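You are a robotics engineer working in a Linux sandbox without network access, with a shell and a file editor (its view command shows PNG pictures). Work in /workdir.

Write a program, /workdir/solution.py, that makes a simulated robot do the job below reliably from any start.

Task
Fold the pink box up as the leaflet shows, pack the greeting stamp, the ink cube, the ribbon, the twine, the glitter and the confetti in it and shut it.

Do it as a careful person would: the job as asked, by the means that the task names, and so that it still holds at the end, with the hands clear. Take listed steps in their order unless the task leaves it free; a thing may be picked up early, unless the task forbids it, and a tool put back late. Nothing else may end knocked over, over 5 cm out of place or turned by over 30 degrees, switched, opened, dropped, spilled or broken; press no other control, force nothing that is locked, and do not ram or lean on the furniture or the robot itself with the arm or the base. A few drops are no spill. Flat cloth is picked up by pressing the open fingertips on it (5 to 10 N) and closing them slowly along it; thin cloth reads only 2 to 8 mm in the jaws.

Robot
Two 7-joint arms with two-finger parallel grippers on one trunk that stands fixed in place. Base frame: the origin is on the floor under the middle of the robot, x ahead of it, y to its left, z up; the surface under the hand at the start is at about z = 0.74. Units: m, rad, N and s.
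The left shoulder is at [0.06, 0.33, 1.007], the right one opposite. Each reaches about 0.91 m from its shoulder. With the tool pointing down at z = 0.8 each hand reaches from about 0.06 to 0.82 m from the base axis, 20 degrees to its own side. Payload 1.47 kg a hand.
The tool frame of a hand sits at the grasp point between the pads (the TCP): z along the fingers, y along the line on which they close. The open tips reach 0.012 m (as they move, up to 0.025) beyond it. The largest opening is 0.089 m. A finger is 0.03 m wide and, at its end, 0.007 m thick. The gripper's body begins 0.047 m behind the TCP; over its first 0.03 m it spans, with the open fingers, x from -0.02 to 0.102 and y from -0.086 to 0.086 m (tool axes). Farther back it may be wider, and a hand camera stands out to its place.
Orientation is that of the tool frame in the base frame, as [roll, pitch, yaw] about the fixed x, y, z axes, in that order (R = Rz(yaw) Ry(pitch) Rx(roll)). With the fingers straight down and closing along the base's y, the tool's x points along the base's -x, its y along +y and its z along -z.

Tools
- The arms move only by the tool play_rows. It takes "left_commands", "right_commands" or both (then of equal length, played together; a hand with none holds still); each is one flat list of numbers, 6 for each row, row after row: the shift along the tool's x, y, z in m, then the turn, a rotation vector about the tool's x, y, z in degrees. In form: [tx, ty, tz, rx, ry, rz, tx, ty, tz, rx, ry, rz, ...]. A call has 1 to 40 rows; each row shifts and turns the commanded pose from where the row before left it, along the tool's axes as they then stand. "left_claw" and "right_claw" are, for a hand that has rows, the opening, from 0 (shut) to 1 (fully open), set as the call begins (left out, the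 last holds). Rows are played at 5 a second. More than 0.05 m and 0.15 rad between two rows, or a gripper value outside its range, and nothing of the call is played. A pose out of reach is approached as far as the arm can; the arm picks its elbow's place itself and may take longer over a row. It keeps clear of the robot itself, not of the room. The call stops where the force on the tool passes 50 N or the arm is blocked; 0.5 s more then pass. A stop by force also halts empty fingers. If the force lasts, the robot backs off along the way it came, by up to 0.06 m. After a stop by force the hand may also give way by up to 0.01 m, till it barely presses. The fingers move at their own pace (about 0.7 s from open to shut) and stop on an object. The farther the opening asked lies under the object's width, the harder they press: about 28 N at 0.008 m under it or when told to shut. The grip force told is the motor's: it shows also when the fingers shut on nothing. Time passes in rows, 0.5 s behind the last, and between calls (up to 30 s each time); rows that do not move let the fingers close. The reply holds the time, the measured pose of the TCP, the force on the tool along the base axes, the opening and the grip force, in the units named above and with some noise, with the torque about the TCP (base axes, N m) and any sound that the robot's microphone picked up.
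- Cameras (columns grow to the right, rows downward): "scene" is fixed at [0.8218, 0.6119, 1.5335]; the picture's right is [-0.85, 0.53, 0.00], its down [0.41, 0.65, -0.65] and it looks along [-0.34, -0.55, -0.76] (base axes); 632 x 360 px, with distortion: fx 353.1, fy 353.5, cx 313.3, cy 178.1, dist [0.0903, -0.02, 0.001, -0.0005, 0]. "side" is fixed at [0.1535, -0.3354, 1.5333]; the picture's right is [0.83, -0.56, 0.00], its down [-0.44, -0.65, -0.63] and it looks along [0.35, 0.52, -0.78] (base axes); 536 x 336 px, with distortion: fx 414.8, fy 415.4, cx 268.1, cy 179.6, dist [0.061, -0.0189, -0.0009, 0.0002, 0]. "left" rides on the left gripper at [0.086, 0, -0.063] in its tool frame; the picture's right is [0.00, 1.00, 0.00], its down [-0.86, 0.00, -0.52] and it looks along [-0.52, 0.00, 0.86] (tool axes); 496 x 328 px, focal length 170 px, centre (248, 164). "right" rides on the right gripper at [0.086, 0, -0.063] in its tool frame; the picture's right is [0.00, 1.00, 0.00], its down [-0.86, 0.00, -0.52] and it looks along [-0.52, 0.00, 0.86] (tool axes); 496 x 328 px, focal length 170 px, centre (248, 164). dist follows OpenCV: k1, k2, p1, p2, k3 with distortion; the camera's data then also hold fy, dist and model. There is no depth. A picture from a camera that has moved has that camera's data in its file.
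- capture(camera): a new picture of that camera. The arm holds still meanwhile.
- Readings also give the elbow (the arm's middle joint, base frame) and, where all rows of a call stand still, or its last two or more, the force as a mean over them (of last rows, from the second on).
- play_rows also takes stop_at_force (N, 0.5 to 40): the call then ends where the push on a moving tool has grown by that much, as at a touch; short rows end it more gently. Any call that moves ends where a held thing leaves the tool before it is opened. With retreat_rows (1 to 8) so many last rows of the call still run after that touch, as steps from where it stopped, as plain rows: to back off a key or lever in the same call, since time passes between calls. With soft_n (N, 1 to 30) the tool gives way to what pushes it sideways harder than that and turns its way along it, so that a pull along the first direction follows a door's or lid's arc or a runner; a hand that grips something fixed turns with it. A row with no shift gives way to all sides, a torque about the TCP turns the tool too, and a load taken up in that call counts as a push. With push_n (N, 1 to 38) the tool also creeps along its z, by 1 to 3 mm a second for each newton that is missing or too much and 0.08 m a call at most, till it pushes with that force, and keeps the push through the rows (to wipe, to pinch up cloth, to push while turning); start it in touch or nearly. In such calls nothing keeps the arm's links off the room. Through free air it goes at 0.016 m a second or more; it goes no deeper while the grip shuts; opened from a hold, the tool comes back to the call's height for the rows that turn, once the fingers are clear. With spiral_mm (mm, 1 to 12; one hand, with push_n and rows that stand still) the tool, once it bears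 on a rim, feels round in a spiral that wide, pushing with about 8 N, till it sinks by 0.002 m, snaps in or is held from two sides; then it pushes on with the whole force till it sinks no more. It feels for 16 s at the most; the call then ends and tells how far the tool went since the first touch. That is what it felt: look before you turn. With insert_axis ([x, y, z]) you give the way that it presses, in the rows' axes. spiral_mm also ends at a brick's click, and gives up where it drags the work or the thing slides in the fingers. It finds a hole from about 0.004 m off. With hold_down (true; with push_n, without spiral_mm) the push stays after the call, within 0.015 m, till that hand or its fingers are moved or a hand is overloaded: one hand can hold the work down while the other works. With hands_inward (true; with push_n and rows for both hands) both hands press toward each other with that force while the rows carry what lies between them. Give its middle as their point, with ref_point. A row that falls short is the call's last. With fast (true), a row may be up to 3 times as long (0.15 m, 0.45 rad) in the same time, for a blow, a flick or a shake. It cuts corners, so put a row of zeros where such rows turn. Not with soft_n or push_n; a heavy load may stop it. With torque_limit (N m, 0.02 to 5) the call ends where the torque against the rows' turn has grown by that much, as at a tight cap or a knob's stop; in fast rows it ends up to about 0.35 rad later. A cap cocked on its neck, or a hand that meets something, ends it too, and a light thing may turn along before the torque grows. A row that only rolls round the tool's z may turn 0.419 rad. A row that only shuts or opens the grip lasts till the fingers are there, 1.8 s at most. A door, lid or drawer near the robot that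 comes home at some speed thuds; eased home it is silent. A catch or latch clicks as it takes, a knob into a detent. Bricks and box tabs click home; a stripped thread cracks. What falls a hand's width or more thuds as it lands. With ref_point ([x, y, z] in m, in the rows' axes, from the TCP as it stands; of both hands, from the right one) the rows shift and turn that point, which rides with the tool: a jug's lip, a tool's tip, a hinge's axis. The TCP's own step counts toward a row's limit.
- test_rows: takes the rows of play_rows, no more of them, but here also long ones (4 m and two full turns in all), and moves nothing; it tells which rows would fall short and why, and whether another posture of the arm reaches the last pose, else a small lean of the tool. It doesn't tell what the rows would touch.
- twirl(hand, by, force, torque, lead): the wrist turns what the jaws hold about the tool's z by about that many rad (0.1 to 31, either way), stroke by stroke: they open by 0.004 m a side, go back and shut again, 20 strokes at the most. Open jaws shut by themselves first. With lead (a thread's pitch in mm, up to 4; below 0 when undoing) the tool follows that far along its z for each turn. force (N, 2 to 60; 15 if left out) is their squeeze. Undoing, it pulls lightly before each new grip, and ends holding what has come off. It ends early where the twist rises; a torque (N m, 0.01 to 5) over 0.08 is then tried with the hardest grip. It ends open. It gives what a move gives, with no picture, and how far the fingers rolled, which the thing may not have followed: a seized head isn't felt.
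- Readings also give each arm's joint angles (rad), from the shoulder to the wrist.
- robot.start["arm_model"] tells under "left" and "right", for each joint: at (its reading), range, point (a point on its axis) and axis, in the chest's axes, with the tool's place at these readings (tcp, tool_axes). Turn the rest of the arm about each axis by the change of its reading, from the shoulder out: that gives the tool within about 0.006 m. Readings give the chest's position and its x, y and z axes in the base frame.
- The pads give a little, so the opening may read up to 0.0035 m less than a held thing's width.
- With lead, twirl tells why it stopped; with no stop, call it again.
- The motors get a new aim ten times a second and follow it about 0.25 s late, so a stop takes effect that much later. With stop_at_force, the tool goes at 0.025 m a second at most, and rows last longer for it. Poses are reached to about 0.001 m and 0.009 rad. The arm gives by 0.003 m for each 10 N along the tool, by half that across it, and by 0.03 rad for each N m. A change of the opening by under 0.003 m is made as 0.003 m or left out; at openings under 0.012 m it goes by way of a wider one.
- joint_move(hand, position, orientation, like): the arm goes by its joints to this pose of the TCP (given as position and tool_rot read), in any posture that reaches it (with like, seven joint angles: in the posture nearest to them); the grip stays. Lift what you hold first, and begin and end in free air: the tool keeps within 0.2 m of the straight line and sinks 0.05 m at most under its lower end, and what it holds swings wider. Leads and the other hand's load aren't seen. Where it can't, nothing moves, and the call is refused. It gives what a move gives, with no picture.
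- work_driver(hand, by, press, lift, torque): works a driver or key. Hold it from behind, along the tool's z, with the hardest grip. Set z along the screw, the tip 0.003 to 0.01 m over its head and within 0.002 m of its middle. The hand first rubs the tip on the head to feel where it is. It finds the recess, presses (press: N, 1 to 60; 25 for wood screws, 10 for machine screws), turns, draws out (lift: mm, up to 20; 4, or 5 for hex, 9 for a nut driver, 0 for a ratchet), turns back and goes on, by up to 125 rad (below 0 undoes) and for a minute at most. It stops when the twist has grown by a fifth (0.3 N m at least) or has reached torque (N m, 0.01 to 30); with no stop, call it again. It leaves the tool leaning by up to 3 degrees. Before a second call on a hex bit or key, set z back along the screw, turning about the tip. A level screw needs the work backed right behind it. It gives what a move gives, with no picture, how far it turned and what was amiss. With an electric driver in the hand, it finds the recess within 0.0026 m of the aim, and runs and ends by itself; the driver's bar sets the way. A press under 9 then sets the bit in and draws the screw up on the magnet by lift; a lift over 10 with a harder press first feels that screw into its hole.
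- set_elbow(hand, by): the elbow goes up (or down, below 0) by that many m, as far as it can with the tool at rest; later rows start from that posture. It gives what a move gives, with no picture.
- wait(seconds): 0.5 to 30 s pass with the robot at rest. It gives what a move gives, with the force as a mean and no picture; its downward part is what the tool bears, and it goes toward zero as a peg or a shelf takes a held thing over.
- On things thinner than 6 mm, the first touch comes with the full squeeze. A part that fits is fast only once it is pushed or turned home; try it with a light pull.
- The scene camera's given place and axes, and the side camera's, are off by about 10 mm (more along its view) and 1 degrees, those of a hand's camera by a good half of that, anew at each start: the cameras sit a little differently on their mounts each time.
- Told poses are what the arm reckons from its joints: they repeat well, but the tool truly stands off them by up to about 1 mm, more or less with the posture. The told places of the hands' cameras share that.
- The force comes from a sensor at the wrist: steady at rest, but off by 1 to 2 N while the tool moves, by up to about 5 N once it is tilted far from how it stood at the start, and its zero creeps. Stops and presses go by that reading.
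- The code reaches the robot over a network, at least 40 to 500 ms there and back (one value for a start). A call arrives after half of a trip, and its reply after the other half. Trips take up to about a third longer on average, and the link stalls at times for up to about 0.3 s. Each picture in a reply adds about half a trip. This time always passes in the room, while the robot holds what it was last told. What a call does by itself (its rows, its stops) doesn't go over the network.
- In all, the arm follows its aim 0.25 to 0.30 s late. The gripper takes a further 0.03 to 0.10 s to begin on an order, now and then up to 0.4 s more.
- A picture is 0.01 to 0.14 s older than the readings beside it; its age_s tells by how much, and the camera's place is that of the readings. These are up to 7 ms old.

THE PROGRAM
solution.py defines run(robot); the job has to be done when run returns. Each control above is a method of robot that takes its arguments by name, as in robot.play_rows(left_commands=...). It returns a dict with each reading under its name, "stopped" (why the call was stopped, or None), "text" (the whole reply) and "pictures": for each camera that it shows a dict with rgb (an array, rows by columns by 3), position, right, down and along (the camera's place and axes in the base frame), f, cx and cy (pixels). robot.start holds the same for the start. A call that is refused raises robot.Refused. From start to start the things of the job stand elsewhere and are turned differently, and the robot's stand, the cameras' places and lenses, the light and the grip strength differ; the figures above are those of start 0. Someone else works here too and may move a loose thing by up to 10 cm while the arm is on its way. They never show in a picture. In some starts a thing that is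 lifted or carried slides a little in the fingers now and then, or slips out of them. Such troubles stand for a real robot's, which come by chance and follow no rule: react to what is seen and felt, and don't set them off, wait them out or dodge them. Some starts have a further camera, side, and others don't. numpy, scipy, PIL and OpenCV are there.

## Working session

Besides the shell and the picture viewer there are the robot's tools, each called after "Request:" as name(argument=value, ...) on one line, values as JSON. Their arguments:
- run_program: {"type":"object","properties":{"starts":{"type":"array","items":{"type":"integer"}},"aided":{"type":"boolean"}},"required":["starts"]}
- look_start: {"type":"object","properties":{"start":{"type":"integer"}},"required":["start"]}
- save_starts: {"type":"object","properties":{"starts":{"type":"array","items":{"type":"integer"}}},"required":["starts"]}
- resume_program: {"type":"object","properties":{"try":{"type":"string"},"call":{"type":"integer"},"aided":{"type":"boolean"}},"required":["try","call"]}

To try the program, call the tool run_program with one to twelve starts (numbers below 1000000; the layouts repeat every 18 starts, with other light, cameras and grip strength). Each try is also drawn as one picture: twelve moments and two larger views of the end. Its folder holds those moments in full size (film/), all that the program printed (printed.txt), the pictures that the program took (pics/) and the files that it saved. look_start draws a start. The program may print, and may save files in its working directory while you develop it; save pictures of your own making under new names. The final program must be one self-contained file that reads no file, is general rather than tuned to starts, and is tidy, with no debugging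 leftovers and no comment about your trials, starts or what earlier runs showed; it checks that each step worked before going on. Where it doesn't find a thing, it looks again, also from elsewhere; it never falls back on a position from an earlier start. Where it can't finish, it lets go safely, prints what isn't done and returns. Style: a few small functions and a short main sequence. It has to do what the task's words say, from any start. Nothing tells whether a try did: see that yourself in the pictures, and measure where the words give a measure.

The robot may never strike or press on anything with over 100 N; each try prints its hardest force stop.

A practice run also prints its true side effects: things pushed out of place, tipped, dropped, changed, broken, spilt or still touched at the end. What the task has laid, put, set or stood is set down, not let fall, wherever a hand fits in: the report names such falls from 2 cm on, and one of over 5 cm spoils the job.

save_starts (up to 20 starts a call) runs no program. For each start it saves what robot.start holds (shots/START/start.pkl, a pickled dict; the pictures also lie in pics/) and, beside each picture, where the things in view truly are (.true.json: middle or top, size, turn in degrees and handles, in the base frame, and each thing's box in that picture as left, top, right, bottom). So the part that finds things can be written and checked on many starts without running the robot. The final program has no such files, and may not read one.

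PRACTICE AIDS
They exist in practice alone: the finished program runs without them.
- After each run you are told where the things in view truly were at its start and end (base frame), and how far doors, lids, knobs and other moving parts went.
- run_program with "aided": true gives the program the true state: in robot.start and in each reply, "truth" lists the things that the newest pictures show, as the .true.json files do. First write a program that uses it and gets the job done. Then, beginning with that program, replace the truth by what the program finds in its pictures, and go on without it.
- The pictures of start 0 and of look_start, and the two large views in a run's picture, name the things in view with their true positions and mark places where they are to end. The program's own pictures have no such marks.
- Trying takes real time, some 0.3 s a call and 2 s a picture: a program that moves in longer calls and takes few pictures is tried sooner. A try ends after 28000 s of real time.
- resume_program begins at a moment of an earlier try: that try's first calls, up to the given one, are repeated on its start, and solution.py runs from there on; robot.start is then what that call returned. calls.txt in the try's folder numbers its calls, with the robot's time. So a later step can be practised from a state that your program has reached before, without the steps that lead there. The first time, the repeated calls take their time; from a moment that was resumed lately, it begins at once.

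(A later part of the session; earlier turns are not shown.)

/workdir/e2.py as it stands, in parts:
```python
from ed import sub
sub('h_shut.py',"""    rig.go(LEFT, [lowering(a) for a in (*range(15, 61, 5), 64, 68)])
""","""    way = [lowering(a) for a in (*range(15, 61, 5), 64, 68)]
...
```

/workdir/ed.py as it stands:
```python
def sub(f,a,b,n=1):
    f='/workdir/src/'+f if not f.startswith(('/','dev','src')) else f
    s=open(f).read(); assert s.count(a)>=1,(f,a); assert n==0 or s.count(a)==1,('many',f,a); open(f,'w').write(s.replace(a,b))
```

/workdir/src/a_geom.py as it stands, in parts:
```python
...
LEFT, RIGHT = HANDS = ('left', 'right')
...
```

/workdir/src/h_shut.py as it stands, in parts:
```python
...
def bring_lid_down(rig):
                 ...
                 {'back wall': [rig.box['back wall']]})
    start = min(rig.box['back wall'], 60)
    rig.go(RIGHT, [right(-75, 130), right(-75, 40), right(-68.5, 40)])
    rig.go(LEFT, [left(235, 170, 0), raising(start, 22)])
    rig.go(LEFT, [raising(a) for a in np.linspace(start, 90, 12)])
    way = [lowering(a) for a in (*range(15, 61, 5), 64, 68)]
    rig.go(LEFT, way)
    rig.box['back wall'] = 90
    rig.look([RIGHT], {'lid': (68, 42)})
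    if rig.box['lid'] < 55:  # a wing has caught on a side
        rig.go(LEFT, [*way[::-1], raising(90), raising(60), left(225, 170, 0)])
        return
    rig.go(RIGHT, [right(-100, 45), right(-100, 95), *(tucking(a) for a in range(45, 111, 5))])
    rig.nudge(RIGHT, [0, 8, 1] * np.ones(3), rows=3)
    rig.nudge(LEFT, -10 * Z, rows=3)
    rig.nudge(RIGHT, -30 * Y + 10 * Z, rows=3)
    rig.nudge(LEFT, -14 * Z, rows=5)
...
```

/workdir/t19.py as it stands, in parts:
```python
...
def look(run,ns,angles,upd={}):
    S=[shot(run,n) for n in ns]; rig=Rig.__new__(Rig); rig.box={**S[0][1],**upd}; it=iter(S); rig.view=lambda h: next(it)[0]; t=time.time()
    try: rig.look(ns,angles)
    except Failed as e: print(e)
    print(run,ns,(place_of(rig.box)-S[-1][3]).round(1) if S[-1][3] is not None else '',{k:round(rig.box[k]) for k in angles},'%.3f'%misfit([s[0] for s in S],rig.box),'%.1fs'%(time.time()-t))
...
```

```bash
cd /workdir; cat src/f_fold.py; cat dev.py; cat build.py
```

```text
# ---------------------------------------------------------------- folding

def other(hand):
    return LEFT if hand == RIGHT else RIGHT


def corner_at(point, R):
    """The pose with the lowest corner of the shut fingers at point."""
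    down = -np.sign(R[2, :2]) * (np.abs(R[2, :2]) > 0.02)
    return tip_at(point - R[:, :2] @ (down * [15, 7]), R)


def expect(rig, name, low, high):
    if not low <= rig.box[name] <= high:
        raise Failed(f'the {name} stands at {rig.box[name]:.0f} degrees')


def hold_card(rig, hand, spot, R, ready):
    """Press the card on the table with one hand, while the other waits at `ready` and watches."""
    above = [corner_at(np.array([*spot, z]), R) for z in (110, 14, 8, -4)]
    for _ in range(3):
        rig.approach({hand: above[0], other(hand): ready}, {hand: 0})
        rig.go(hand, above[:3])
        rig.touch(hand, above[3], 3)
        rig.bear_down(hand)
        if rig.look([other(hand)]) < 15:
            return
        rig.let_up(hand)
    raise Failed('the box could not be held down')


def lift_edge(rig, hand, finger, out, length, force, opening):
    """Press a fingertip against the edge of a flat panel and swing it up, then take it lower and stand it upright.

    finger(r, z) is the pose with the finger's face r from the hinge and its tip z over the table.
    """
    rig.go(hand, [finger(length + 7, z) for z in (70, 12, 6)], opening)
    floor = rig.touch(hand, finger(length + 7, -4)) - 5
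    r = length - force / 1.7
    rig.go(hand, [finger(length + 7, floor), finger(r, floor)], step=4)
    r -= np.clip((force + 1 - out @ rig.force(hand)) / 1.7, -2, 3)
    rig.go(hand, [finger(r * cos(a), floor + r * sin(a) + 3 * min(a / 8, 1))
                  for a in (0, 2, 4, 6, 9, 12, 16, 20, 25, 30, 36, 42, 48, 55)])
    rig.go(hand, [finger(0.8 * length, 0.8 * length), finger(length + 7, 20), finger(length + 7, floor + 3)], step=12)
    rig.go(hand, [finger((length - 4) * cos(a), floor + max(length * sin(a) - 11, 2)) for a in range(13, 91, 7)], step=6)


def raise_side(rig, hand):
    out = SIGN[hand] * X
    R = tool(90, 4, heading(out))

    def finger(r, z):
        return tip_at(out * (101.5 + r) + z * Z, R, 62, out)

    lift_edge(rig, hand, finger, out, 47.5, 12, 62)
    rig.go(hand, [finger(*p) for p in ((-11.5, 34), (-21.5, 33), (-28, 29), (-32, 24))], step=12)
    rig.dwell(4)
    rig.go(hand, [finger(*p) for p in ((-1.5, 40), (23.5, 44), (33.5, 80))], step=15)
    rig.go(hand, [finger(50, 120)])


def bend_ear(rig, hand, out, crease):
    """Swing an ear in with one finger; to crease it, shut the jaws over it and the side."""
    inward = -SIGN[hand] * X
    hinge = -101.5 * inward + 63.3 * out + 8 * Z

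    def pad(a):
        return (38 * (cos(a) * out + sin(a) * inward) - 1.5 * (cos(a) * inward - sin(a) * out)
                - 7 * inward * np.clip((100 - a) / 20, 0, 1))

    def pose(a, opening=49):
        return tip_at(hinge + pad(a), tool(90), opening, inward, -15 * out[1])

    def sweep(a, b):
        rig.go(hand, [pose(k) for k in np.linspace(a, b, abs(b - a) // 12 + 2)], 49)

    rig.go(hand, [shifted(pose(-42), 70 * Z), pose(-42)], 49)
    sweep(-42, 125 if crease else 100)
    for a in (142, 158, 172, 150) if crease else ():
        gap = pad(a) @ inward + 1.5
        rig.go(hand, [pose(a, gap)] * 2, gap)
    sweep(*((125, 80) if crease else (100, 30)))
    rig.nudge(hand, 70 * Z)


def fold_side(rig, hand):
    """One side up and its ears in. The front ear is left to spring against the front wall."""
    s, side = SIGN[hand], hand + ' side'
    ready = tip_at([s * 130, 0, 130], tool(90))
    hold_card(rig, other(hand), (-s * 62, 0), tool(90 + 90 * s, 16, 90 + 90 * s), ready)
    for _ in range(3):
        raise_side(rig, hand)
        rig.look([hand], {side: (80, 50, 25, 0)})
        if rig.box[side] > 60:
            break
    expect(rig, side, 60, 100)
    bend_ear(rig, hand, Y, True)
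    bend_ear(rig, hand, -Y, False)
    rig.let_up(other(hand))
    rig.go(hand, [ready])
    rig.look(HANDS, {hand + ' back ear': (90, 45, 0, 90), hand + ' front ear': (50, 50, 50, 0)})
    expect(rig, hand + ' back ear', 65, 125)
    expect(rig, hand + ' front ear', 25, 80)


def start_front_crease(rig):
    """Lift the box by its sides and tip it on its nose, which bends the front panel up a little.

    The left hand keeps its side and holds the box down.
    """
    grips = {LEFT: tip_at([-101.5, -3, 16], tool(90, 32, 90), 3), RIGHT: tip_at([101.5, -3, 14], tool(90, 18, 90), 3)}
    rig.jump(LEFT, shifted(grips[LEFT], [-4, 0, 130]), [-0.5, 0.3, 0.6, 1.85, -0.15, 1.55])
    rig.approach({hand: shifted(grips[hand], [4 * s, 0, 100]) for hand, s in SIGN.items()}, dict.fromkeys(HANDS, 36))
    rig.move({hand: [shifted(grips[hand], [4 * s, 0, z]) for z in (70, 0)] for hand, s in SIGN.items()})
    rig.move({hand: [grips[hand]] * 2 for hand in HANDS}, dict.fromkeys(HANDS, 12))
    grips[LEFT] = shifted(grips[LEFT], (rig.touch(LEFT, shifted(grips[LEFT], -12 * Z)) - 12) * Z)
    rig.move({hand: [grips[hand]] * 3 for hand in HANDS}, dict.fromkeys(HANDS, 0))

    def held(hand, flare, pitch, lift=3):
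        flared = turned(grips[hand], np.array([SIGN[hand] * 101.5, 0, 1.5]), Y, SIGN[hand] * flare)
        return shifted(turned(flared, np.array([0, -66.6, 1.5]), X, pitch), lift * Z)

    way = [(0, 0), (7, 0), (14, 0), (21, 3), *((28, a) for a in range(7, 43, 7)), (25, 49), (21, 55), (14, 55),
           (7, 55), (0, 55), *((0, a) for a in range(49, 0, -7)), (0, 0, 0)]
    rig.move({hand: [held(hand, *w) for w in way] for hand in HANDS})
    rig.grip(RIGHT, 40)
    rig.nudge(RIGHT, 130 * Z, rows=4)
    rig.pressing[LEFT] = -12 * Z
    rig.nudge(LEFT, -12 * Z, rows=3)
    rig.keep_pushing(LEFT, 28)
    rig.box.update({'left side': 90, 'left front ear': 78, 'front wall': 14})


def roll_front(rig):
    """With shut fingers, roll the front panel up, over the ears and down inside, and hold it there."""
    def finger(y, z, lean):
        return tip_at([15, y, z], rot(X, lean) @ tool(0, 2, 0))

    def rolled(a):
        lean, r, top = np.interp(a, [80, 120], [15, 0]), np.interp(a, [70, 110], [32, 38]), np.clip(a - 12, 0, 97)
        off = 1.5 + 7 * abs(cos(a + lean))
        return finger(-65 + 6.6 * sin(top) + r * sin(a) - off * cos(a),
                      48 + 6.6 * cos(top) + r * cos(a) + off * sin(a), lean)

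    rig.jump(RIGHT, finger(-187, 140, 15), [2.3, 0.5, -1.2, 2.1, 0.4, 0.8])
    rig.go(RIGHT, [finger(-187, 100, 15)], 0)
    rig.look([RIGHT], {'front wall': (17, 0)})
    rig.go(RIGHT, [finger(-187, 100, 15), finger(-187, 8, 15)])
    rig.go(RIGHT, [finger(y, z, 15) for y, z in ((-171, 8), (-147, 36), (-127, 56), (-102, 76))] + [rolled(0)], step=12)
    rig.go(RIGHT, [rolled(a) for a in range(0, 101, 10)])
    for _ in range(4):
        rig.go(RIGHT, [rolled(a) for a in (90, 80, 90, 100, 110, 100, 90, 100, 110)])  # the ears slip under the fold
        if not rig.go(RIGHT, [rolled(a) for a in range(110, 161, 5)], stop_at_force=12):
            break
        rig.go(RIGHT, [rolled(a) for a in (120, 110, 100)])
    else:
        raise Failed('an ear is in the way of the inner wall')
    rig.dwell(2)
    rig.box.update({'front wall': 90, 'wall top': 95, 'inner wall': 45, 'right side': 90,
                    'left front ear': 90, 'right front ear': 90})
    rig.look(HANDS)
    for y, z, lean in ((-44, 12, -4), (-45, 5, -12), (-48, 1, -16)):
        rig.go(RIGHT, [finger(y + 7 * cos(lean), z + 7 * sin(lean), lean)], step=3)
    rig.pressing[RIGHT] = -11 * Z
    rig.nudge(RIGHT, -6 * Z)
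    rig.keep_pushing(RIGHT, 25)


def lock_front(rig):
    """Pinch the inner wall to the front wall at its foot, then press its tabs into their slots."""
    R = tool(180, 8, 180)

    def jaws(y, z, opening):
        return tip_at([-81, y, z], R, opening, -Y, 15)

    rig.let_up(LEFT, 30)
    rig.nudge(LEFT, [-100, -40, 110] * np.ones(3))
    rig.jump(LEFT, shifted(jaws(-73, 200, 46), -110 * X))
    rig.go(LEFT, [shifted(jaws(-73, 95, 46), -15 * X)], 46)
    rig.look([LEFT])
    for _ in range(3):
        rig.go(LEFT, [jaws(-73, z, 46) for z in (80, 80, 80, 14, 8)], 46)
        floor = rig.touch(LEFT, jaws(-73, -2, 46)) - 1.7
        for opening in (27, 22, 17, 12, 7, 0):
            rig.go(LEFT, [jaws(-68.1, floor, max(opening, 12))] * 3, opening)
        rig.grip(LEFT, 20)
        rig.go(LEFT, [jaws(-73, floor + 1, 30)] * 2, 30)
        rig.nudge(LEFT, 65 * Z)
        rig.go(LEFT, [tip_at([-81, -61, z], R, along=15) for z in (62, 58)], 0)
        rig.touch(LEFT, tip_at([-81, -61, 40], R, along=15), 3)
        for _ in range(4):
            if rig.clicks < 2:
                rig.nudge(LEFT, -2.5 * Z)
        rig.nudge(LEFT, 30 * Z)
        if rig.clicks >= 2:
            break
    rig.go(LEFT, [tip_at([-170, -60, 170], R)])
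    rig.let_up(RIGHT)
    rig.box.update({'wall top': 80, 'inner wall': 98})
    if rig.clicks < 2:
        raise Failed('the tabs did not click into their slots')


def take_front_wall(rig, pitch):
    """Grip the front wall with the left hand. Gives the hand's pose for any pitch of the tray."""
    grip = tip_at([-44, -63.3, 9], tool(0, 25, 180), 9, along=-15)

    def pose(a, lift=0):
        return shifted(turned(grip, BACK_HINGE, X, -a), lift * Z)

    for _ in range(3):
        rig.approach({LEFT: backed(pose(pitch), 110)}, {LEFT: 40})
        rig.go(LEFT, [backed(pose(pitch), 110), pose(pitch)])
        rig.grip(LEFT, 0)
        if 6 < rig.opening(LEFT) < 15:
            return pose
        rig.grip(LEFT, 40)
        rig.go(LEFT, [backed(pose(pitch), 110)])
    raise Failed('the front wall could not be gripped')


def drag_box(rig, grip, stage):
    end, start = best_place(rig.table, stage), place_of(rig.box)
    way = np.linspace(start, end, int(np.abs((end - start) / [20, 20, 3]).max()) + 2)
    rig.go(LEFT, [moved_to(rig, grip, place) for place in way])
    rig.box.update(zip(PLACE, end))


def raise_back_wall(rig):
    """Stand the tray up on its back wall. It then rests tilted, on the lid."""
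    rig.travel({RIGHT: tip_at([160, -60, 170], tool(0))})
    rig.jump(LEFT, tip_at([-100, -63, 170], tool(0, 25, 180)))
    pose = take_front_wall(rig, 0)
    drag_box(rig, pose(0, 2), ON_LID)
    rig.go(LEFT, [pose(a, 2) for a in range(8, 89, 8)])
    rig.dwell(3)
    rig.go(LEFT, [pose(a, 1) for a in range(80, 47, -8)])
    rig.grip(LEFT, 35)
    rig.go(LEFT, [backed(pose(48), 80)])
    rig.box.update({'on lid': 1, 'back wall': 39})


def crease_lid_panel(rig, hand, name, place, R, force, fold, rest):
    """Swing a wing or the flap up with shut fingers and over to `fold`, from where it springs to `rest`."""
    _, out, distance, _ = PANELS[name]
    hinge = out * distance + place

    def finger(r, z, aside=0):
        return tip_at(hinge + out * r + z * Z + aside * X + 7 * R[:, 1] * np.sign(R[:, 1] @ out), R,
                      along=15 * np.sign(-R[2, 0]) * (abs(R[2, 0]) > 0.02))

    def over(a):
        return finger(27 * cos(a) + 1.5 * sin(a), 1.5 + 27 * sin(a) - 1.5 * cos(a), -20 * out[1])

    for _ in range(3):
        lift_edge(rig, hand, finger, out, 38, force, 0)
        rig.go(hand, [over(a) for a in np.linspace(90, fold, (fold - 90) // 9 + 2)], step=6)
        rig.dwell(3)
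        rig.go(hand, [over(a) for a in np.linspace(fold, rest + 25, 6)])
        rig.nudge(hand, 20 * Z, rows=5)
        rig.go(hand, [finger(-25, 100)])
        rig.look([hand], {name: range(rest, 0, -10)})
        if rig.box[name] > rest - 9:
            break
    expect(rig, name, rest - 15, rest + 25)


def crease_lid(rig):
    rig.travel({LEFT: tip_at([-130, 150, 200], tool(90, 10, 180)), RIGHT: tip_at([190, -40, 200], tool(45))})
    hold_card(rig, LEFT, (-45, 192), tool(180, 16, 180), tip_at([150, 195, 130], tool(90)))
    crease_lid_panel(rig, RIGHT, 'right wing', 195 * Y, rot(X, 14) @ tool(90, 2, 180), 12, 176, 95)
    rig.let_up(LEFT)
    hold_card(rig, RIGHT, (15, 170), tool(270, 28, 0), tip_at([-150, 195, 130], tool(90)))
    crease_lid_panel(rig, LEFT, 'left wing', 195 * Y, tool(90, 2, 0), 12, 171, 95)
    rig.travel({LEFT: tip_at([-60, 290, 100], tool(180, 8, 180))})
    crease_lid_panel(rig, LEFT, 'flap', -22 * X, rot(X, 2) @ tool(180, 8, 180), 15, 108, 60)
    rig.let_up(RIGHT)


def set_tray_down(rig):
    rig.move({LEFT: [tip_at([-100, 200, 200], tool(90, 10, 180))],
              RIGHT: [tip_at([170, 120, 170], tool(270, 10, 0)), tip_at([190, -60, 170], tool(270))]})
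    rig.look([LEFT], {'back wall': (36, 28, 46)})
    pitch = rig.box['back wall']
    pose = take_front_wall(rig, pitch)
    rig.go(LEFT, [pose(a) for a in np.linspace(pitch, 0, 7)])
    rig.box['on lid'] = 0
    drag_box(rig, pose(0, 1), PACKING)
    rig.go(LEFT, [pose(0)] * 2, 35)
    rig.go(LEFT, [backed(pose(0), 110)])
    rig.look([LEFT], {'back wall': (36, 28, 46)})




# ================= development harness
import pickle, zlib, base64, time, traceback
LOG=open('log.txt','w')
def log(*a): print(*a,file=LOG,flush=True)
f0=lambda v:','.join('%d'%round(x) for x in v)
SHORT={'pink box '+k:''.join(w[0] for w in k.replace('left wing','l l w').replace('right wing','r l w').replace('flap','l f').split()) for k in PANELS}
class Dev(Rig):
    def __init__(s,robot,n=0):
        s.n=n; s.T={}; s.ang={}; s.q={}; s.pos={}; s.cpu=time.process_time()
        if 'left_position' not in robot.start:
            robot.start.update(robot.wait(seconds=0.5)); s.n+=1
        Rig.__init__(s,robot); s.truth(robot.start)
    def true_place(s):
        t=s.T.get('pink box')
        if not t: return None
        c=np.array(t['centre'])*1000; a=t['yaw']
        if (t['tilt'] or 0)>5:
            if 'pink box back wall' not in s.now: return None
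            c=np.array(s.T['pink box back wall']['pivot'])*1000-rot(Z,a)@[0,66.6,0]
        return np.array([c[0],c[1],a])
    def off(s):
        p=s.true_place()
        if p is None or 'pink box' not in s.now: return ''
        d=rot(Z,-s.box['yaw'])@[p[0]-s.box['x'],p[1]-s.box['y'],0]; t=s.T['pink box']['tilt']
        return '[%s|%d%s]'%(f0(d[:2]),round(wrap(p[2]-s.box['yaw'])),' t%d'%t if t else '')
    def truth(s,r):
        o=[]; s.now=set()
        for t in sorted(r.get('truth',[]),key=lambda t:t['name']):
            s.T[t['name']]=t; s.now.add(t['name'])
            if 'now' in t:
                k=''.join(w[0] for w in t['name'].split()[2:])
                if abs(t['now']-s.ang.get(k,0))>2.5: s.ang[k]=t['now']; o.append('%s=%.0f'%(k,t['now']))
            elif t['name'] in ITEMS:
                c=np.array(t['centre'])*1000
                if t['name'] in s.pos and np.linalg.norm(c-s.pos[t['name']])>3: o.append('%s(%s)'%(t['name'][:3],f0(s.local((c,np.eye(3)))[0])))
                if t['name'] not in s.pos or np.linalg.norm(c-s.pos[t['name']])>3: s.pos[t['name']]=c
        return ' '.join(o)
    def call(s,name,**a):
        s.n+=1; Rig.call(s,name,**a); o=[str(s.n)]
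        for h in HANDS:
            if h+'_commands' in a or a.get('hand')==h:
                p,R=s.local(s.measured(h)); e=p-s.pose(h)[0]; q=np.array(s.last[h+'_joint angles'])
                o+=[h[0].upper(),f0(p+R[:,2]*tip_length(s.opening(h)))]
                if name=='play_rows' and np.linalg.norm(e)>2.5 and not s.last['stopped']: o.append('e'+f0(e))
                an=np.degrees(np.linalg.norm(turn_between(R,s.pose(h)[1])))
                if name=='play_rows' and an>3 and not s.last['stopped']: o.append('a%d'%an)
                if np.linalg.norm(s.force(h))>2.5: o.append('F'+f0(s.force(h)))
                if h+'_claw' in a: o.append('w%.0f'%s.opening(h))
                if np.abs(q-s.q.get(h,99))[:6].max()>0.6: s.q[h]=q; o.append('q'+','.join('%.1f'%x for x in q))
        if name=='wait': o.append('wait')
        o.append(s.truth(s.last)); off=s.off()
        if off and off!=getattr(s,'lastoff',0): o.append(off); s.lastoff=off
        extra=[l[:130] for l in s.last['text'].split('\n') if l and not l.startswith(('left_','right_','chest','time_s','stops so far')) and 'allow a turn' not in l and 'changed by as much' not in l]
        if s.last['stopped']: o.append('STOP' if 'stop_at_force' in a and 'limit' not in s.last['stopped'] else 'STOP '+s.last['stopped'][:70]); extra=[l for l in extra if not l.startswith('stopped')]
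        log(' '.join(x for x in o+extra if x))
    def view(s,camera):
        r=s.robot.capture(camera=camera); s.n+=1; s.pend=getattr(s,'pend','')[-30:]+' %d%s %s'%(s.n,camera[0].upper(),s.truth(r))
        v=View(camera,r['pictures'][camera],s.colours.get(camera)); s.colours[camera]=v.table; s.seen=(getattr(s,'seen',[])+[v])[-2:]
        pickle.dump((camera,dict(r['pictures'][camera]),dict(s.box),dict(s.ang),s.true_place(),dict(s.T),v.table),open('shot_%03d.pkl'%s.n,'wb'))
        return v
    def look(s,hands,angles=None):
        t=time.process_time()
        if getattr(type(s.robot),'mock',0):
            for k,v in (angles or {}).items(): s.box[k]=v[0]
            return 0
        try: d=Rig.look(s,hands,angles)
        except Failed: log('  LOOK FAILED',s.pend,s.off(),'mis %.3f'%misfit(s.seen[-len(hands):],s.box)); s.pend=''; raise
        log('  look',s.pend,'d%.0f'%d,s.off(),'mis %.3f'%misfit(s.seen[-len(hands):],s.box),*['%s:%.0f'%(k,s.box[k]) for k in angles or {}],'%.1fs'%(time.process_time()-t)); s.pend=''; s.lastoff=s.off()
        return d
    def save(s,k):
        d={a:v for a,v in s.__dict__.items() if a not in('robot','last','table','seen','shots')}; d['table']=s.table and s.table.__dict__
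        open('state_%d.pkl'%k,'wb').write(zlib.compress(pickle.dumps(d)))
_sight=sight
def sight(rig,view,name,middle,radius):
    r=_sight(rig,view,name,middle,radius)
    if radius<100 or not r: log('  sight',rig.n,name[:4],r and name in rig.T and (f0((r[0]-np.array(rig.T[name]['centre'])*1000)[:2]),round(r[0][2]-740),round(wrap(4*(r[1]-rig.T[name]['yaw']))/4) if ITEMS[name][2] else ''))
    return r
def run(robot):
    rig=Dev(robot,RESUME_CALL); first=RESUME_STEP
    if STATE:
        n=rig.n; d=pickle.loads(zlib.decompress(base64.b64decode(STATE))); t=d.pop('table'); rig.__dict__.update(d); rig.box.setdefault('packed',0); rig.n=n; rig.truth(robot.start)
        rig.table=Table.__new__(Table); rig.table.__dict__.update(t)
    for k,(name,step) in list(enumerate(STEPS.items()))[first:LAST_STEP+1]:
        rig.save(k); log('== %d %s (call %d, t=%.0f) at %s'%(k,name,rig.n,rig.last['time_s'],f0(place_of(rig.box))),rig.off())
        try: step(rig)
        except Exception as e:
            log('FAILED',repr(e),'' if isinstance(e,Failed) else traceback.format_exc()); print('FAILED',k,name,e,'call',rig.n)
            for c in ('scene','left','right'): robot.capture(camera=c)
            return
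    rig.save(k+1); log('== end (call %d, t=%.0f)'%(rig.n,rig.last['time_s']),rig.off()); print('DONE')
"build.py [RUN STEP] [last=N] [extra.py]"
import sys,glob,base64,zlib,pickle
a=[x for x in sys.argv[1:] if not x.endswith('.py') and not x.startswith('last=')]
last=int(([x[5:] for x in sys.argv if x.startswith('last=')] or [99])[0])
s=''.join(open(f).read() for f in sorted(glob.glob('src/*.py')))+open('dev.py').read()
for x in sys.argv[1:]:
    if x.endswith('.py'): s+=open(x).read()
st,k,n=None,0,0
if a:
    run=sorted(glob.glob('runs/'+a[0]+'*'))[-1]; k=int(a[1]); raw=open(f'{run}/state_{k}.pkl','rb').read(); st=base64.b64encode(raw); n=pickle.loads(zlib.decompress(raw))['n']
    print('resume',run,'call',n)
open('solution.py','w').write(s+f'\nRESUME_STEP,RESUME_CALL,LAST_STEP={k},{n},{last}\nSTATE={st!r}\n')
```

```bash
cd /workdir; sed -n '/== 10/,$p' runs/050_start38/log.txt | cut -c1-200; echo; sed -n '/== 8/,/== 9/p' runs/050_start39/log.txt | cut -c1-200
```

```text
== 10 pack the supplies (call 238, t=405) at 433,181,-86 [3,1|0]
239 L -200,60,200 q-0.4,-0.1,0.2,2.2,0.2,1.1,-0.3
240 R 279,199,222 w89 q0.4,0.6,0.0,1.2,-0.0,1.4,-1.9
242 R 362,285,107 w68
  sight 243 gree ('0,1', 27, 1)
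244 R 364,285,35 w48 gre(334,257,18)
245 R 364,286,15 gre(318,244,17)
246 R 364,286,9 STOP
247 R 364,286,12
248 R 364,285,10 w20
249 R 364,285,12 w48
250 R 363,285,99
251 R 277,197,221 w88
253 R 317,244,110 w84
  sight 254 gree ('2,1', 27, -2)
255 R 317,247,35 w64
256 R 317,247,15
257 R 318,247,9 STOP
258 R 317,247,14
259 R 317,247,10 w44
260 R 317,246,62 gre(317,243,69)
261 R 190,9,61 q0.3,0.3,0.4,2.1,-0.2,0.8,-2.4 gre(190,11,68)
262 R 4,-22,62 gre(3,-20,69)
  look  241R  243R  252R  254R  263R  d2 [2,0|0] mis 0.109 0.7s
264 R 5,-22,62
265 R 4,-22,16 gre(4,-20,24)
266 R 4,-22,5 gre(4,-20,13) STOP
267 R 4,-22,6 w51
268 R 192,-1,100
269 R 278,302,105 w74 q0.4,0.9,0.1,1.0,-0.3,1.0,-2.2
  sight 270 ink  ('0,1', 27, -1)
271 R 277,304,40 w54
272 R 277,304,19
273 R 277,304,13 STOP
274 R 277,304,18
275 R 277,304,15 w34
276 R 278,303,65 ink(278,304,68)
277 R 189,10,67 q0.4,0.2,0.3,2.3,-0.5,0.5,-2.1 ink(189,11,69)
278 R -4,27,66 q0.7,0.7,0.3,1.6,-0.5,0.8,-1.9 ink(-4,27,69)
  look  270R  279R  d1 [1,0|0] mis 0.013 0.2s
280 R -4,28,67
281 R -4,28,20 ink(-4,28,22)
282 R -5,28,10 ink(-4,28,13) STOP
283 R -5,28,11 w41
284 R 191,0,105 q0.4,0.1,0.3,2.3,-0.4,0.6,-2.2
285 R 312,114,111 w89
  sight 286 ribb ('1,0', 27, '')
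287 R 311,114,35 w68
288 R 311,114,15
289 R 311,115,9 STOP
290 R 311,114,15
291 R 311,114,11 w48
292 R 311,114,62 rib(312,114,68)
293 R 191,9,62 rib(191,10,69)
294 R -19,-16,61 q0.7,0.8,0.4,1.4,-0.3,1.0,-2.1 rib(82,1,27) STOP stopped in row 7 (right hand): the held thing left the tool; the comma
295 R -59,-22,61
  look  286R  296R  d1 [2,0|0] mis 0.054 0.3s
297 R -58,-22,61
298 R -17,-16,110 w88
  sight 299 ribb None
300 R 279,196,222 w88
302 R 225,139,111 w88
  sight 303 ribb ('148,-132', 27, '')
304 R 226,140,35 w68
305 R 225,139,14
306 R 225,140,9 STOP
307 R 225,139,15
308 R 225,139,11 w48
309 R 225,139,62 twi(226,139,68)
310 R 191,10,62 q0.3,0.4,0.4,2.1,-0.2,0.8,-2.4 twi(191,10,69)
311 R -59,-22,62 q0.8,0.9,0.4,1.2,-0.3,1.1,-2.0 twi(-59,-22,68)
  look  299R  301R  303R  312R  d1 [3,0|0] mis 0.063 0.7s
313 R -59,-22,62
314 R -58,-22,16 twi(-59,-21,23)
315 R -59,-22,6 twi(-59,-21,13) [2,0|0] STOP
316 R -59,-22,8 w55 ink(-5,27,12) rib(81,-1,27) twi(-62,-21,12) [-1,-1|-1]
317 R 190,0,102 q0.2,0.3,0.5,2.1,-0.2,0.9,-2.4
318 R 225,139,111 w88
  sight 319 twin None
320 R 281,195,221 w88 q0.2,0.6,0.2,1.2,-0.1,1.4,-1.8
  sight 321 twin None
322 R -10,-23,222 w88
  sight 323 twin None
  sight 323 conf None
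  sight 323 glit None
324 R 135,85,223 w88
  sight 325 twin None
326 R 284,231,222 w88
  sight 327 twin None
328 R -24,9,221 w88 q0.9,0.7,0.1,1.0,-0.1,1.4,-0.3
  sight 329 twin None
  sight 329 conf None
  sight 329 glit None
330 R 130,121,222 w88
  sight 331 twin None
FAILED Failed('the twine was not found') 

== 8 crease the wings and the flap (call 180, t=303) at 395,190,-84 
181 L -130,150,201 R 190,-40,201 q1.5,-0.1,-0.7,2.1,-0.0,1.1,1.5
182 L -31,190,114 w0 q0.2,0.3,-0.1,2.0,0.4,0.9,1.5 R 150,195,130 q1.0,0.9,-0.6,1.1,0.5,1.3,0.3 bw=39 [1,2|1 t39]
  look  183L  184R  d5 [-1,1|0 t39] mis 0.019 0.4s
185 L -30,193,12
186 L -30,193,7 STOP
187 L -30,193,6 e2,6,12 F2,2,16
188 L -30,193,6 e2,6,12 F1,-5,30
  look  189R  d1 [0,1|0 t39] mis 0.037 0.2s
190 R 150,209,10 w0
191 R 150,210,5 STOP
192 R 143,210,4 e7,1,1 F7,-3,6
193 R 131,210,30 e10,1,0 F11,-3,5 rlw=43
194 R 150,209,6 q1.1,0.9,-0.6,1.4,0.4,0.7,0.3 rlw=17
195 R 107,211,34 e2,2,3 F2,0,4 rlw=89 [1,1|0 t39]
196 R 77,211,12 e-1,1,4 F-1,1,4 rlw=167 [0,1|0 t39]
197 wait [0,2|0 t39]
198 R 92,209,30 rlw=119
199 R 93,209,50 rlw=97
200 R 80,209,103
  look  201R  d2 [-1,0|0 t39] mis 0.068 right wing:96 3.3s
202 L -31,192,7 e-1,1,-3 F0,-3,7
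203 L -31,190,28 e0,-1,-7
204 L -31,191,89
205 L -150,196,130 R 9,171,113 w0 q0.5,0.8,0.3,1.3,0.3,0.8,-2.8
  look  206R  207L  d2 [0,2|0 t39] mis 0.030 0.4s
208 R 8,169,11
209 R 9,169,6 STOP
210 R 10,168,5 e-4,5,11 F-3,4,10 [1,1|0 t38]
211 R 10,168,4 e-3,5,11 F3,-5,27 [1,1|0 t39]
  look  212L  d2 [-1,1|0 t39] mis 0.029 0.2s
213 L -149,194,6 w0
214 L -149,194,0 STOP
215 L -142,196,0 e-7,1,1 F-8,-1,4
216 L -130,196,26 e-10,1,1 F-11,-2,6 llw=44
217 L -150,195,1 llw=18
218 L -108,196,25 e-4,1,-1 F-3,1,-1 llw=97
219 L -80,196,9 F-2,-1,3 llw=165
220 wait
221 L -93,197,25 llw=123
222 L -92,196,45 llw=95
223 L -80,196,99
  look  224L  d1 [-1,1|0 t39] mis 0.048 left wing:97 0.3s
225 L -61,291,99 [-1,2|0 t39]
226 L -7,289,7 w0
227 L -7,289,2 STOP
228 L -8,282,5 e-1,9,5 F2,16,-1 lf=6
229 L -8,265,33 e-1,5,5 F0,9,4 lf=54 [-1,1|0 t39]
230 L -8,289,4 lf=24
231 L -8,245,28 F0,4,-2 lf=103
232 L -27,237,32 F1,3,0 lf=106
233 wait [-1,2|0 t39]
234 L -27,248,32 F1,1,4 lf=89
235 L -27,247,50 lf=58
236 L -7,218,102
  look  237L  d1 [-1,1|0 t39] mis 0.024 flap:61 0.2s
238 R 6,170,4 e-1,1,-4 F3,-3,12 [-3,2|0 t38]
239 R 7,169,20 e0,0,-14
240 R 8,168,79
== 9 set the tray down (call 240, t=416) at 397,186,-83 [-3,2|0 t38]
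```

```bash
cd /workdir; sed -n '/== 11/,$p' runs/050_start39/log.txt | cut -c1-200; echo; sed -n '/== 11/,$p' runs/050_start37/log.txt | cut -c1-200; cat ov.py; cat t17.py
```

```text
== 11 shut the lid (call 352, t=619) at 401,182,-86 [-1,1|0]
353 L -1,266,171 w69 q-0.0,0.6,0.3,1.4,-0.2,1.2,2.0 R 0,-89,123 w0 q0.6,0.4,0.8,2.0,-0.9,0.9,-1.4
  look  354L  355R  d2 [0,0|0] mis 0.053 back wall:36 0.4s
356 R 0,-83,34 [0,1|0]
357 L 0,268,73
358 L 1,90,128 con(-64,30,16) ink(-6,27,16) l=6 twi(55,26,16) [0,2|0 t2]
359 L 1,38,58 q-0.1,0.4,0.4,2.0,0.0,1.2,1.9 con(-63,28,12) ink(-6,26,12) bw=90 l=68 twi(55,25,12) [0,0|-1]
  look  360R  d5 [2,0|-2] mis 0.034 lid:42 0.2s
361 L 0,267,169 q-0.0,0.6,0.3,1.4,-0.2,1.2,2.0 gli(61,-20,12) gre(2,-22,12) [0,0|-1]
  look  362L  363R  d3 [0,-1|0] mis 0.021 back wall:49 lid:32 flap:54 0.5s
364 L 1,267,169 w69 R 0,-88,124 w0 l=33
  look  365L  366R  d1 [-1,-1|0] mis 0.021 back wall:50 0.4s
367 R 0,-82,33
368 L 0,236,99 [-1,0|0]
369 L 0,89,129 l=39
370 L 0,39,59 q-0.1,0.4,0.4,2.0,-0.0,1.2,1.9 l=67 [0,-1|0]
  look  371R  d6 [2,0|-2] mis 0.024 lid:42 0.2s
372 L 0,266,170 q-0.1,0.6,0.3,1.4,-0.2,1.2,2.0 con(-62,32,12) ink(-5,28,12) rib(-61,-21,12) twi(56,26,12) [1,1|-1]
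  look  373L  374R  d4 [1,0|1] mis 0.023 back wall:51 lid:33 flap:57 0.6s
375 L 0,266,170 w69 R 0,-89,123 w0 l=34
  look  376L  377R  d2 [0,0|0] mis 0.022 back wall:51 0.4s
378 R 0,-82,34
379 L -1,233,101
380 L 0,90,130 l=40
381 L -1,38,60 q-0.1,0.4,0.4,2.0,0.0,1.2,1.9 l=66
  look  382R  d6 [2,1|-1] mis 0.023 lid:42 0.2s
383 L 0,266,170 q-0.1,0.6,0.4,1.4,-0.2,1.2,2.0 [0,1|-1]
  look  384L  385R  d4 [0,0|0] mis 0.023 back wall:53 lid:31 flap:58 0.6s
FAILED Failed('the lid does not stay shut') 

== 11 shut the lid (call 341, t=701) at 403,180,-86 [-2,0|0]
342 L 1,267,171 w69 q-0.0,0.6,0.3,1.4,-0.2,1.2,2.0 R 0,-89,124 w0 q0.7,0.3,0.6,2.0,-0.8,0.9,-1.4
  look  343L  344R  d3 [0,-1|1] mis 0.043 back wall:36 0.7s
345 R 0,-82,34 twi(58,27,12) [-1,0|1]
346 L 0,268,73
347 L 0,90,129 con(62,-18,15) gli(-65,29,17) gre(3,-19,15) ink(-6,28,17) l=6 rib(-61,-21,15) twi(58,28,17) [-1,1|1 t3]
348 L 0,38,59 q-0.1,0.4,0.4,2.0,0.0,1.2,1.9 con(63,-20,12) gli(-65,28,12) gre(3,-21,12) ink(-6,27,12) bw=90 l=67 rib(-61,-23,12) twi(58,26,12) [-1,0|0]
  look  349R  d5 [1,1|1] mis 0.028 lid:68 0.3s
350 R 0,-64,64 F0,-4,0 bw=88 l=70 lf=102 [1,1|2]
351 R 0,-57,64 F0,-4,0 lf=116
352 L 1,41,54 e0,2,4 F-1,2,10 lbe=89 l=77 [1,2|2]
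353 R 0,-85,74 lf=93 [1,0|1] STOP stopped in row 3 (left hand): the held thing left the tool; the comman
354 R 0,-85,75 l=80
355 L 2,39,37 F0,-1,3 l=90 lf=89
356 wait
357 L 0,43,55
358 L -2,100,195 R 0,-133,164
  look  359L  360R  d5 [0,0|0] mis 0.025 back wall:88 lid:90 flap:90 0.6s
== end (call 360, t=739) [0,0|0]
"ov.py RUN n1,n2.. [cols] [raw]: overlay of the believed box on the looks"
import sys
exec(open('/workdir/off.py').read())
def rundir(run): return sorted(glob.glob('/workdir/runs/'+run+'*'))[-1]
def shot(run,n):
    c,p,box,ang,place,T,tab=pickle.load(open(rundir(run)+'/shot_%03d.pkl'%n,'rb')); return View(c,p,tab),box,ang,place,T
def pretty(im,text):
    im=im[::-1,::-1].copy(); im=np.clip(im*min(2,0.42/(im.mean()/255)),0,255).astype(np.uint8); cv2.putText(im,text,(3,14),0,0.5,(0,255,0),1); return im
if __name__=='__main__':
    ims=[]
    for n in map(int,sys.argv[2].split(',')):
        v,box,*_=shot(sys.argv[1],n); ims.append(pretty(overlay(v,box) if len(sys.argv)<5 else v.rgb,'%d %s'%(n,v.camera)))
    sheet(ims,int(sys.argv[3]) if len(sys.argv)>3 else 3)
import sys,glob,pickle,re
exec(''.join(open(f).read() for f in sorted(glob.glob('src/*.py'))))
def shot(run,n):
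    c,pic,box,ang,tp,T,tab=pickle.load(open('runs/%s/shot_%03d.pkl'%(run,n),'rb')); return View(c,pic,tab),box,ang,tp,T
if __name__=='__main__':
  for run,n in (('045_start32',237),('045_start28',201),('045_start26',187),('045_start29',211)):
    v,box,ang,tp,T=shot(run,n)
    b=fit([v],{**box,'right wing':80},{'x':5,'y':5,'yaw':2})
    print(run,ang['rlw'],[(a,round(misfit([v],{**b,'right wing':a}),4)) for a in range(50,111,10)])
```

```bash
cd /workdir; python3 ov.py 050_start39 360,371,382 3; cp v/a.png v/b.png; python3 ov.py 050_start38 296,299,301,303,312,323 3 raw
```

```text
(no output)
```

View /workdir/v/b.png

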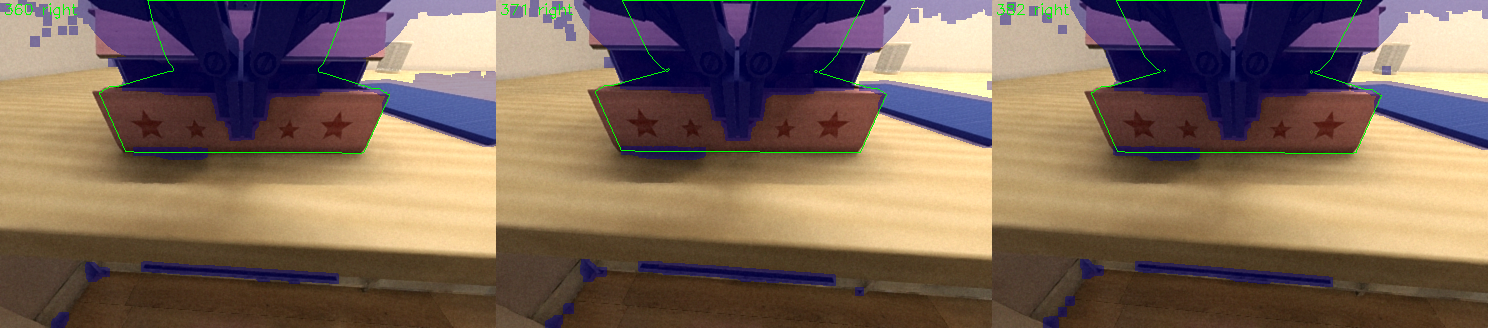

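View /workdir/v/a.png

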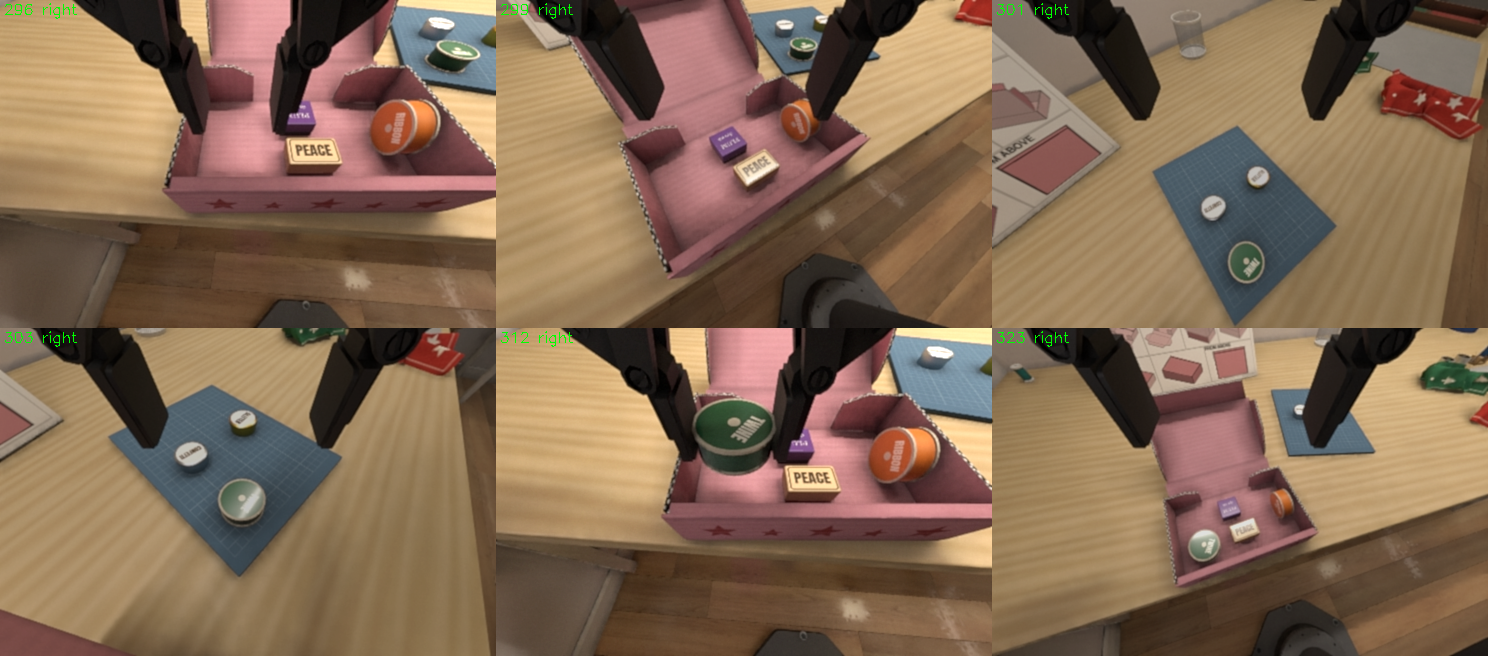

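```bash
cd /workdir; for r in 047_start23 047_start24; do sed -n '/== 11/,$p' runs/$r/log.txt | cut -c1-180 | head -14; echo; done; grep -l "left the tool" runs/04[3-9]*/log.txt runs/05*/log.txt | while read f; do sed -n '/== 10/,/== 11/p' $f | grep -B2 "left the tool" | cut -c1-150 | sed "s|^|${f:5:12} |"; done; ls runs | tail -30
```

```text
== 11 shut the lid (call 350, t=725) at 394,190,-82 [-2,1|0]
351 L 0,266,170 w69 q-0.2,0.5,0.5,1.5,-0.2,1.2,2.0 R -1,-88,124 w0 q0.6,0.4,0.7,2.0,-0.9,0.9,-1.5
  look  352L  353R  d2 [-1,0|1] mis 0.034 back wall:36 0.4s
354 R 0,-82,33
355 L 0,268,72
356 L -1,90,129 con(-63,29,18) gli(60,-18,15) ink(-6,28,18) bw=88 l=6 twi(56,28,18) [-2,2|1 t3]
357 L 0,40,62 e0,2,2 F0,2,5 con(-63,28,12) gli(61,-19,12) ink(-5,27,12) l=42 twi(57,26,12) [-1,0|1]
358 R 0,-62,63 gre(3,-23,12) rib(-60,-24,12) [-1,-3|1]
359 R 1,-55,64
360 L 0,42,55 e0,4,5 F-1,5,13
361 R 1,-85,74 con(-63,22,12) gli(61,-26,12) gre(4,-27,12) ink(-5,20,12) twi(57,20,12) [-1,-6|1]
362 L 0,38,35 q-0.3,0.4,0.6,2.1,-0.1,1.1,2.0 con(-62,-14,12) gli(63,-61,12) gre(5,-66,12) ink(-5,-17,12) l=31 rib(-60,-64,12) twi(59,-15,12) [0,-44|1]
363 wait con(-61,-61,12) gli(65,-108,12) gre(7,-113,12) ink(-4,-64,12) bw=64 l=25 rib(-59,-111,12) twi(60,-62,12) [1,-91|2]
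364 L -1,44,55

== 11 shut the lid (call 338, t=586) at 439,177,-90 [-2,0|0]
339 L -1,268,171 w69 q0.1,0.8,0.2,1.1,-0.1,1.3,1.9 R 1,-88,123 w0 q0.7,0.4,0.6,1.9,-0.8,0.9,-1.4
  look  340L  341R  d3 [-1,-1|0] mis 0.050 back wall:35 0.5s
342 R 0,-82,34 ink(-5,27,12) [-1,1|0]
343 L 0,269,70 gre(4,-21,12) twi(57,27,12)
344 L 1,89,129 con(-63,27,17) gli(61,-18,15) gre(4,-20,15) ink(-5,28,18) bw=89 l=6 rib(-59,-20,15) twi(57,27,18) [-1,3|0 t3]
345 L 0,40,62 e0,2,3 F1,3,7 q0.0,0.5,0.3,1.8,0.0,1.3,1.9 con(-63,25,12) gli(60,-21,12) gre(4,-22,12) ink(-5,26,12) l=42 rbe=92 rib(-59,-23,12) twi(57,25,12) [-1,0|0]
346 R 1,-113,63 con(-63,21,12) gli(60,-25,12) gre(3,-27,12) ink(-5,21,12) rib(-60,-27,12) twi(57,21,12) [-1,-4|0] STOP stopped in row 4 (left hand): the held thing left the tool; t
347 R 0,-63,64 [-1,-7|0]
348 R 0,-55,65
349 L 0,39,54 e0,1,4 F1,1,7
350 R 0,-86,75 [-1,-8|0]
351 L 0,42,43 e0,4,7 F2,4,10 con(-63,12,12) gli(60,-35,12) gre(3,-38,12) ink(-6,12,12) rib(-60,-37,13) twi(57,10,12) [-2,-17|0]
352 wait con(-64,7,12) gli(60,-40,12) gre(4,-43,12) ink(-6,8,12) rib(-60,-42,12) twi(57,5,12) [-2,-20|-1]

045_start29/ 269 R 368,216,11 w44
045_start29/ 270 R 367,216,64 gre(366,216,70)
045_start29/ 271 R 190,9,63 gre(191,9,9) STOP stopped in row 13 (right hand): the held thing left the tool; the comm
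050_start38/ 292 R 311,114,62 rib(312,114,68)
050_start38/ 293 R 191,9,62 rib(191,10,69)
050_start38/ 294 R -19,-16,61 q0.7,0.8,0.4,1.4,-0.3,1.0,-2.1 rib(82,1,27) STOP stopped in row 7 (right hand): the held thing left the tool; the comma
050_start49/ 304 R 339,77,11 w48
050_start49/ 305 R 340,77,61 rib(341,77,69)
050_start49/ 306 R 216,22,61 rib(248,38,9) STOP stopped in row 10 (right hand): the held thing left the tool; the comm
045_start24
045_start25
045_start26
045_start27
045_start28
045_start29
045_start32
046_start29
047_start18
047_start20
047_start23
047_start24
047_start29
047_start30
047_start32
047_start36
048_start23
049_start36
050_start37
050_start38
050_start39
050_start41
050_start42
050_start43
050_start45
050_start46
050_start49
050_start51
050_start52
050_start53
```

```bash
cd /workdir; for f in runs/04[3-9]*/log.txt runs/05*/log.txt; do echo -n "${f:5:12} "; sed -n '/== 11/,$p' $f | grep -E "^[0-9]+ L -?[0-9]+,(3|4)[0-9],(5|6|7|8)[0-9] " | head -1 | sed -E 's/[a-z]{3}\([^)]*\) ?//g; s/q[-0-9.,]+ //' | cut -c1-100; echo; done | grep -v '^$' | grep ' L '
```

```text
043_start19/ 339 L -1,39,58 l=68 [-1,-1|0]
043_start33/ 351 L 0,38,57 l=69 [0,0|0]
043_start34/ 376 L 0,38,58 l=68 [-1,1|0]
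044_start21/ 369 L 0,39,60 bw=91 l=66 [-1,-1|0]
044_start31/ 371 L 0,38,60 bw=90 l=66 [-2,0|0]
044_start35/ 351 L -1,38,59 l=67 [0,0|1]
045_start25/ 345 L 0,39,59 F1,-1,3 l=67 [0,1|0]
045_start26/ 345 L 0,37,60 bw=90 l=66 [0,-1|0]
045_start27/ 352 L 0,37,58 F0,-1,3 bw=90 l=68 [-1,-1|1]
045_start28/ 359 L 0,39,60 F1,1,2 bw=90 l=66 [1,0|0]
045_start32/ 395 L 0,40,60 F0,3,7 l=43 rbe=96 [-1,1|1]
047_start18/ 343 L -1,39,60 F-2,2,2 bw=90 l=67 [-1,0|1]
047_start20/ 345 L 0,37,58 l=68 [2,0|0]
047_start23/ 357 L 0,40,62 e0,2,2 F0,2,5 l=42 [-1,0|1]
047_start24/ 345 L 0,40,62 e0,2,3 F1,3,7 l=42 rbe=92 [-1,0|0]
047_start29/ 355 L 0,39,60 bw=90 l=66 [1,-1|-1]
047_start30/ 369 L 0,38,60 l=67 [1,1|0]
047_start32/ 358 L 1,38,58 F-1,1,2 bw=90 l=68 [-2,1|1]
047_start36/ 357 L 0,38,59 bw=90 l=67 [0,-1|0]
048_start23/ 360 L -1,38,59 bw=90 l=68 [0,0|0]
049_start36/ 357 L 0,38,58 bw=90 l=68 [0,0|0]
050_start37/ 348 L 0,38,59 bw=90 l=67 [-1,0|0]
050_start39/ 359 L 1,38,58 bw=90 l=68 [0,0|-1]
050_start41/ 360 L 0,37,59 bw=90 l=68 [0,1|0]
050_start42/ 347 L 0,38,58 bw=90 l=68 [1,0|0]
050_start43/ 349 L 1,38,60 F0,1,3 bw=91 l=67 [1,0|0]
050_start45/ 368 L 1,38,59 bw=90 l=68 [0,0|0]
050_start46/ 349 L 0,38,60 bw=91 l=66 [0,-2|-1]
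050_start49/ 384 L 0,39,59 bw=90 l=67 [0,0|1]
050_start51/ 362 L 0,37,59 bw=90 l=68 [0,0|0]
050_start52/ 385 L 0,39,60 bw=90 l=66 [0,1|0]
050_start53/ 358 L 0,38,59 bw=90 l=68 [0,2|1]
```

```bash
cd /workdir; python3 - <<'E'
from ed import sub
sub('h_shut.py',"rig.look([RIGHT], {'lid': (68, 42)})","rig.look(HANDS, {'lid': (68, 42)})")
E
python3 build.py 050_start39 11; cat > /dev/null; ls runs/050_start39/calls.txt
```

```text
resume runs/050_start39 call 352
runs/050_start39/calls.txt
```

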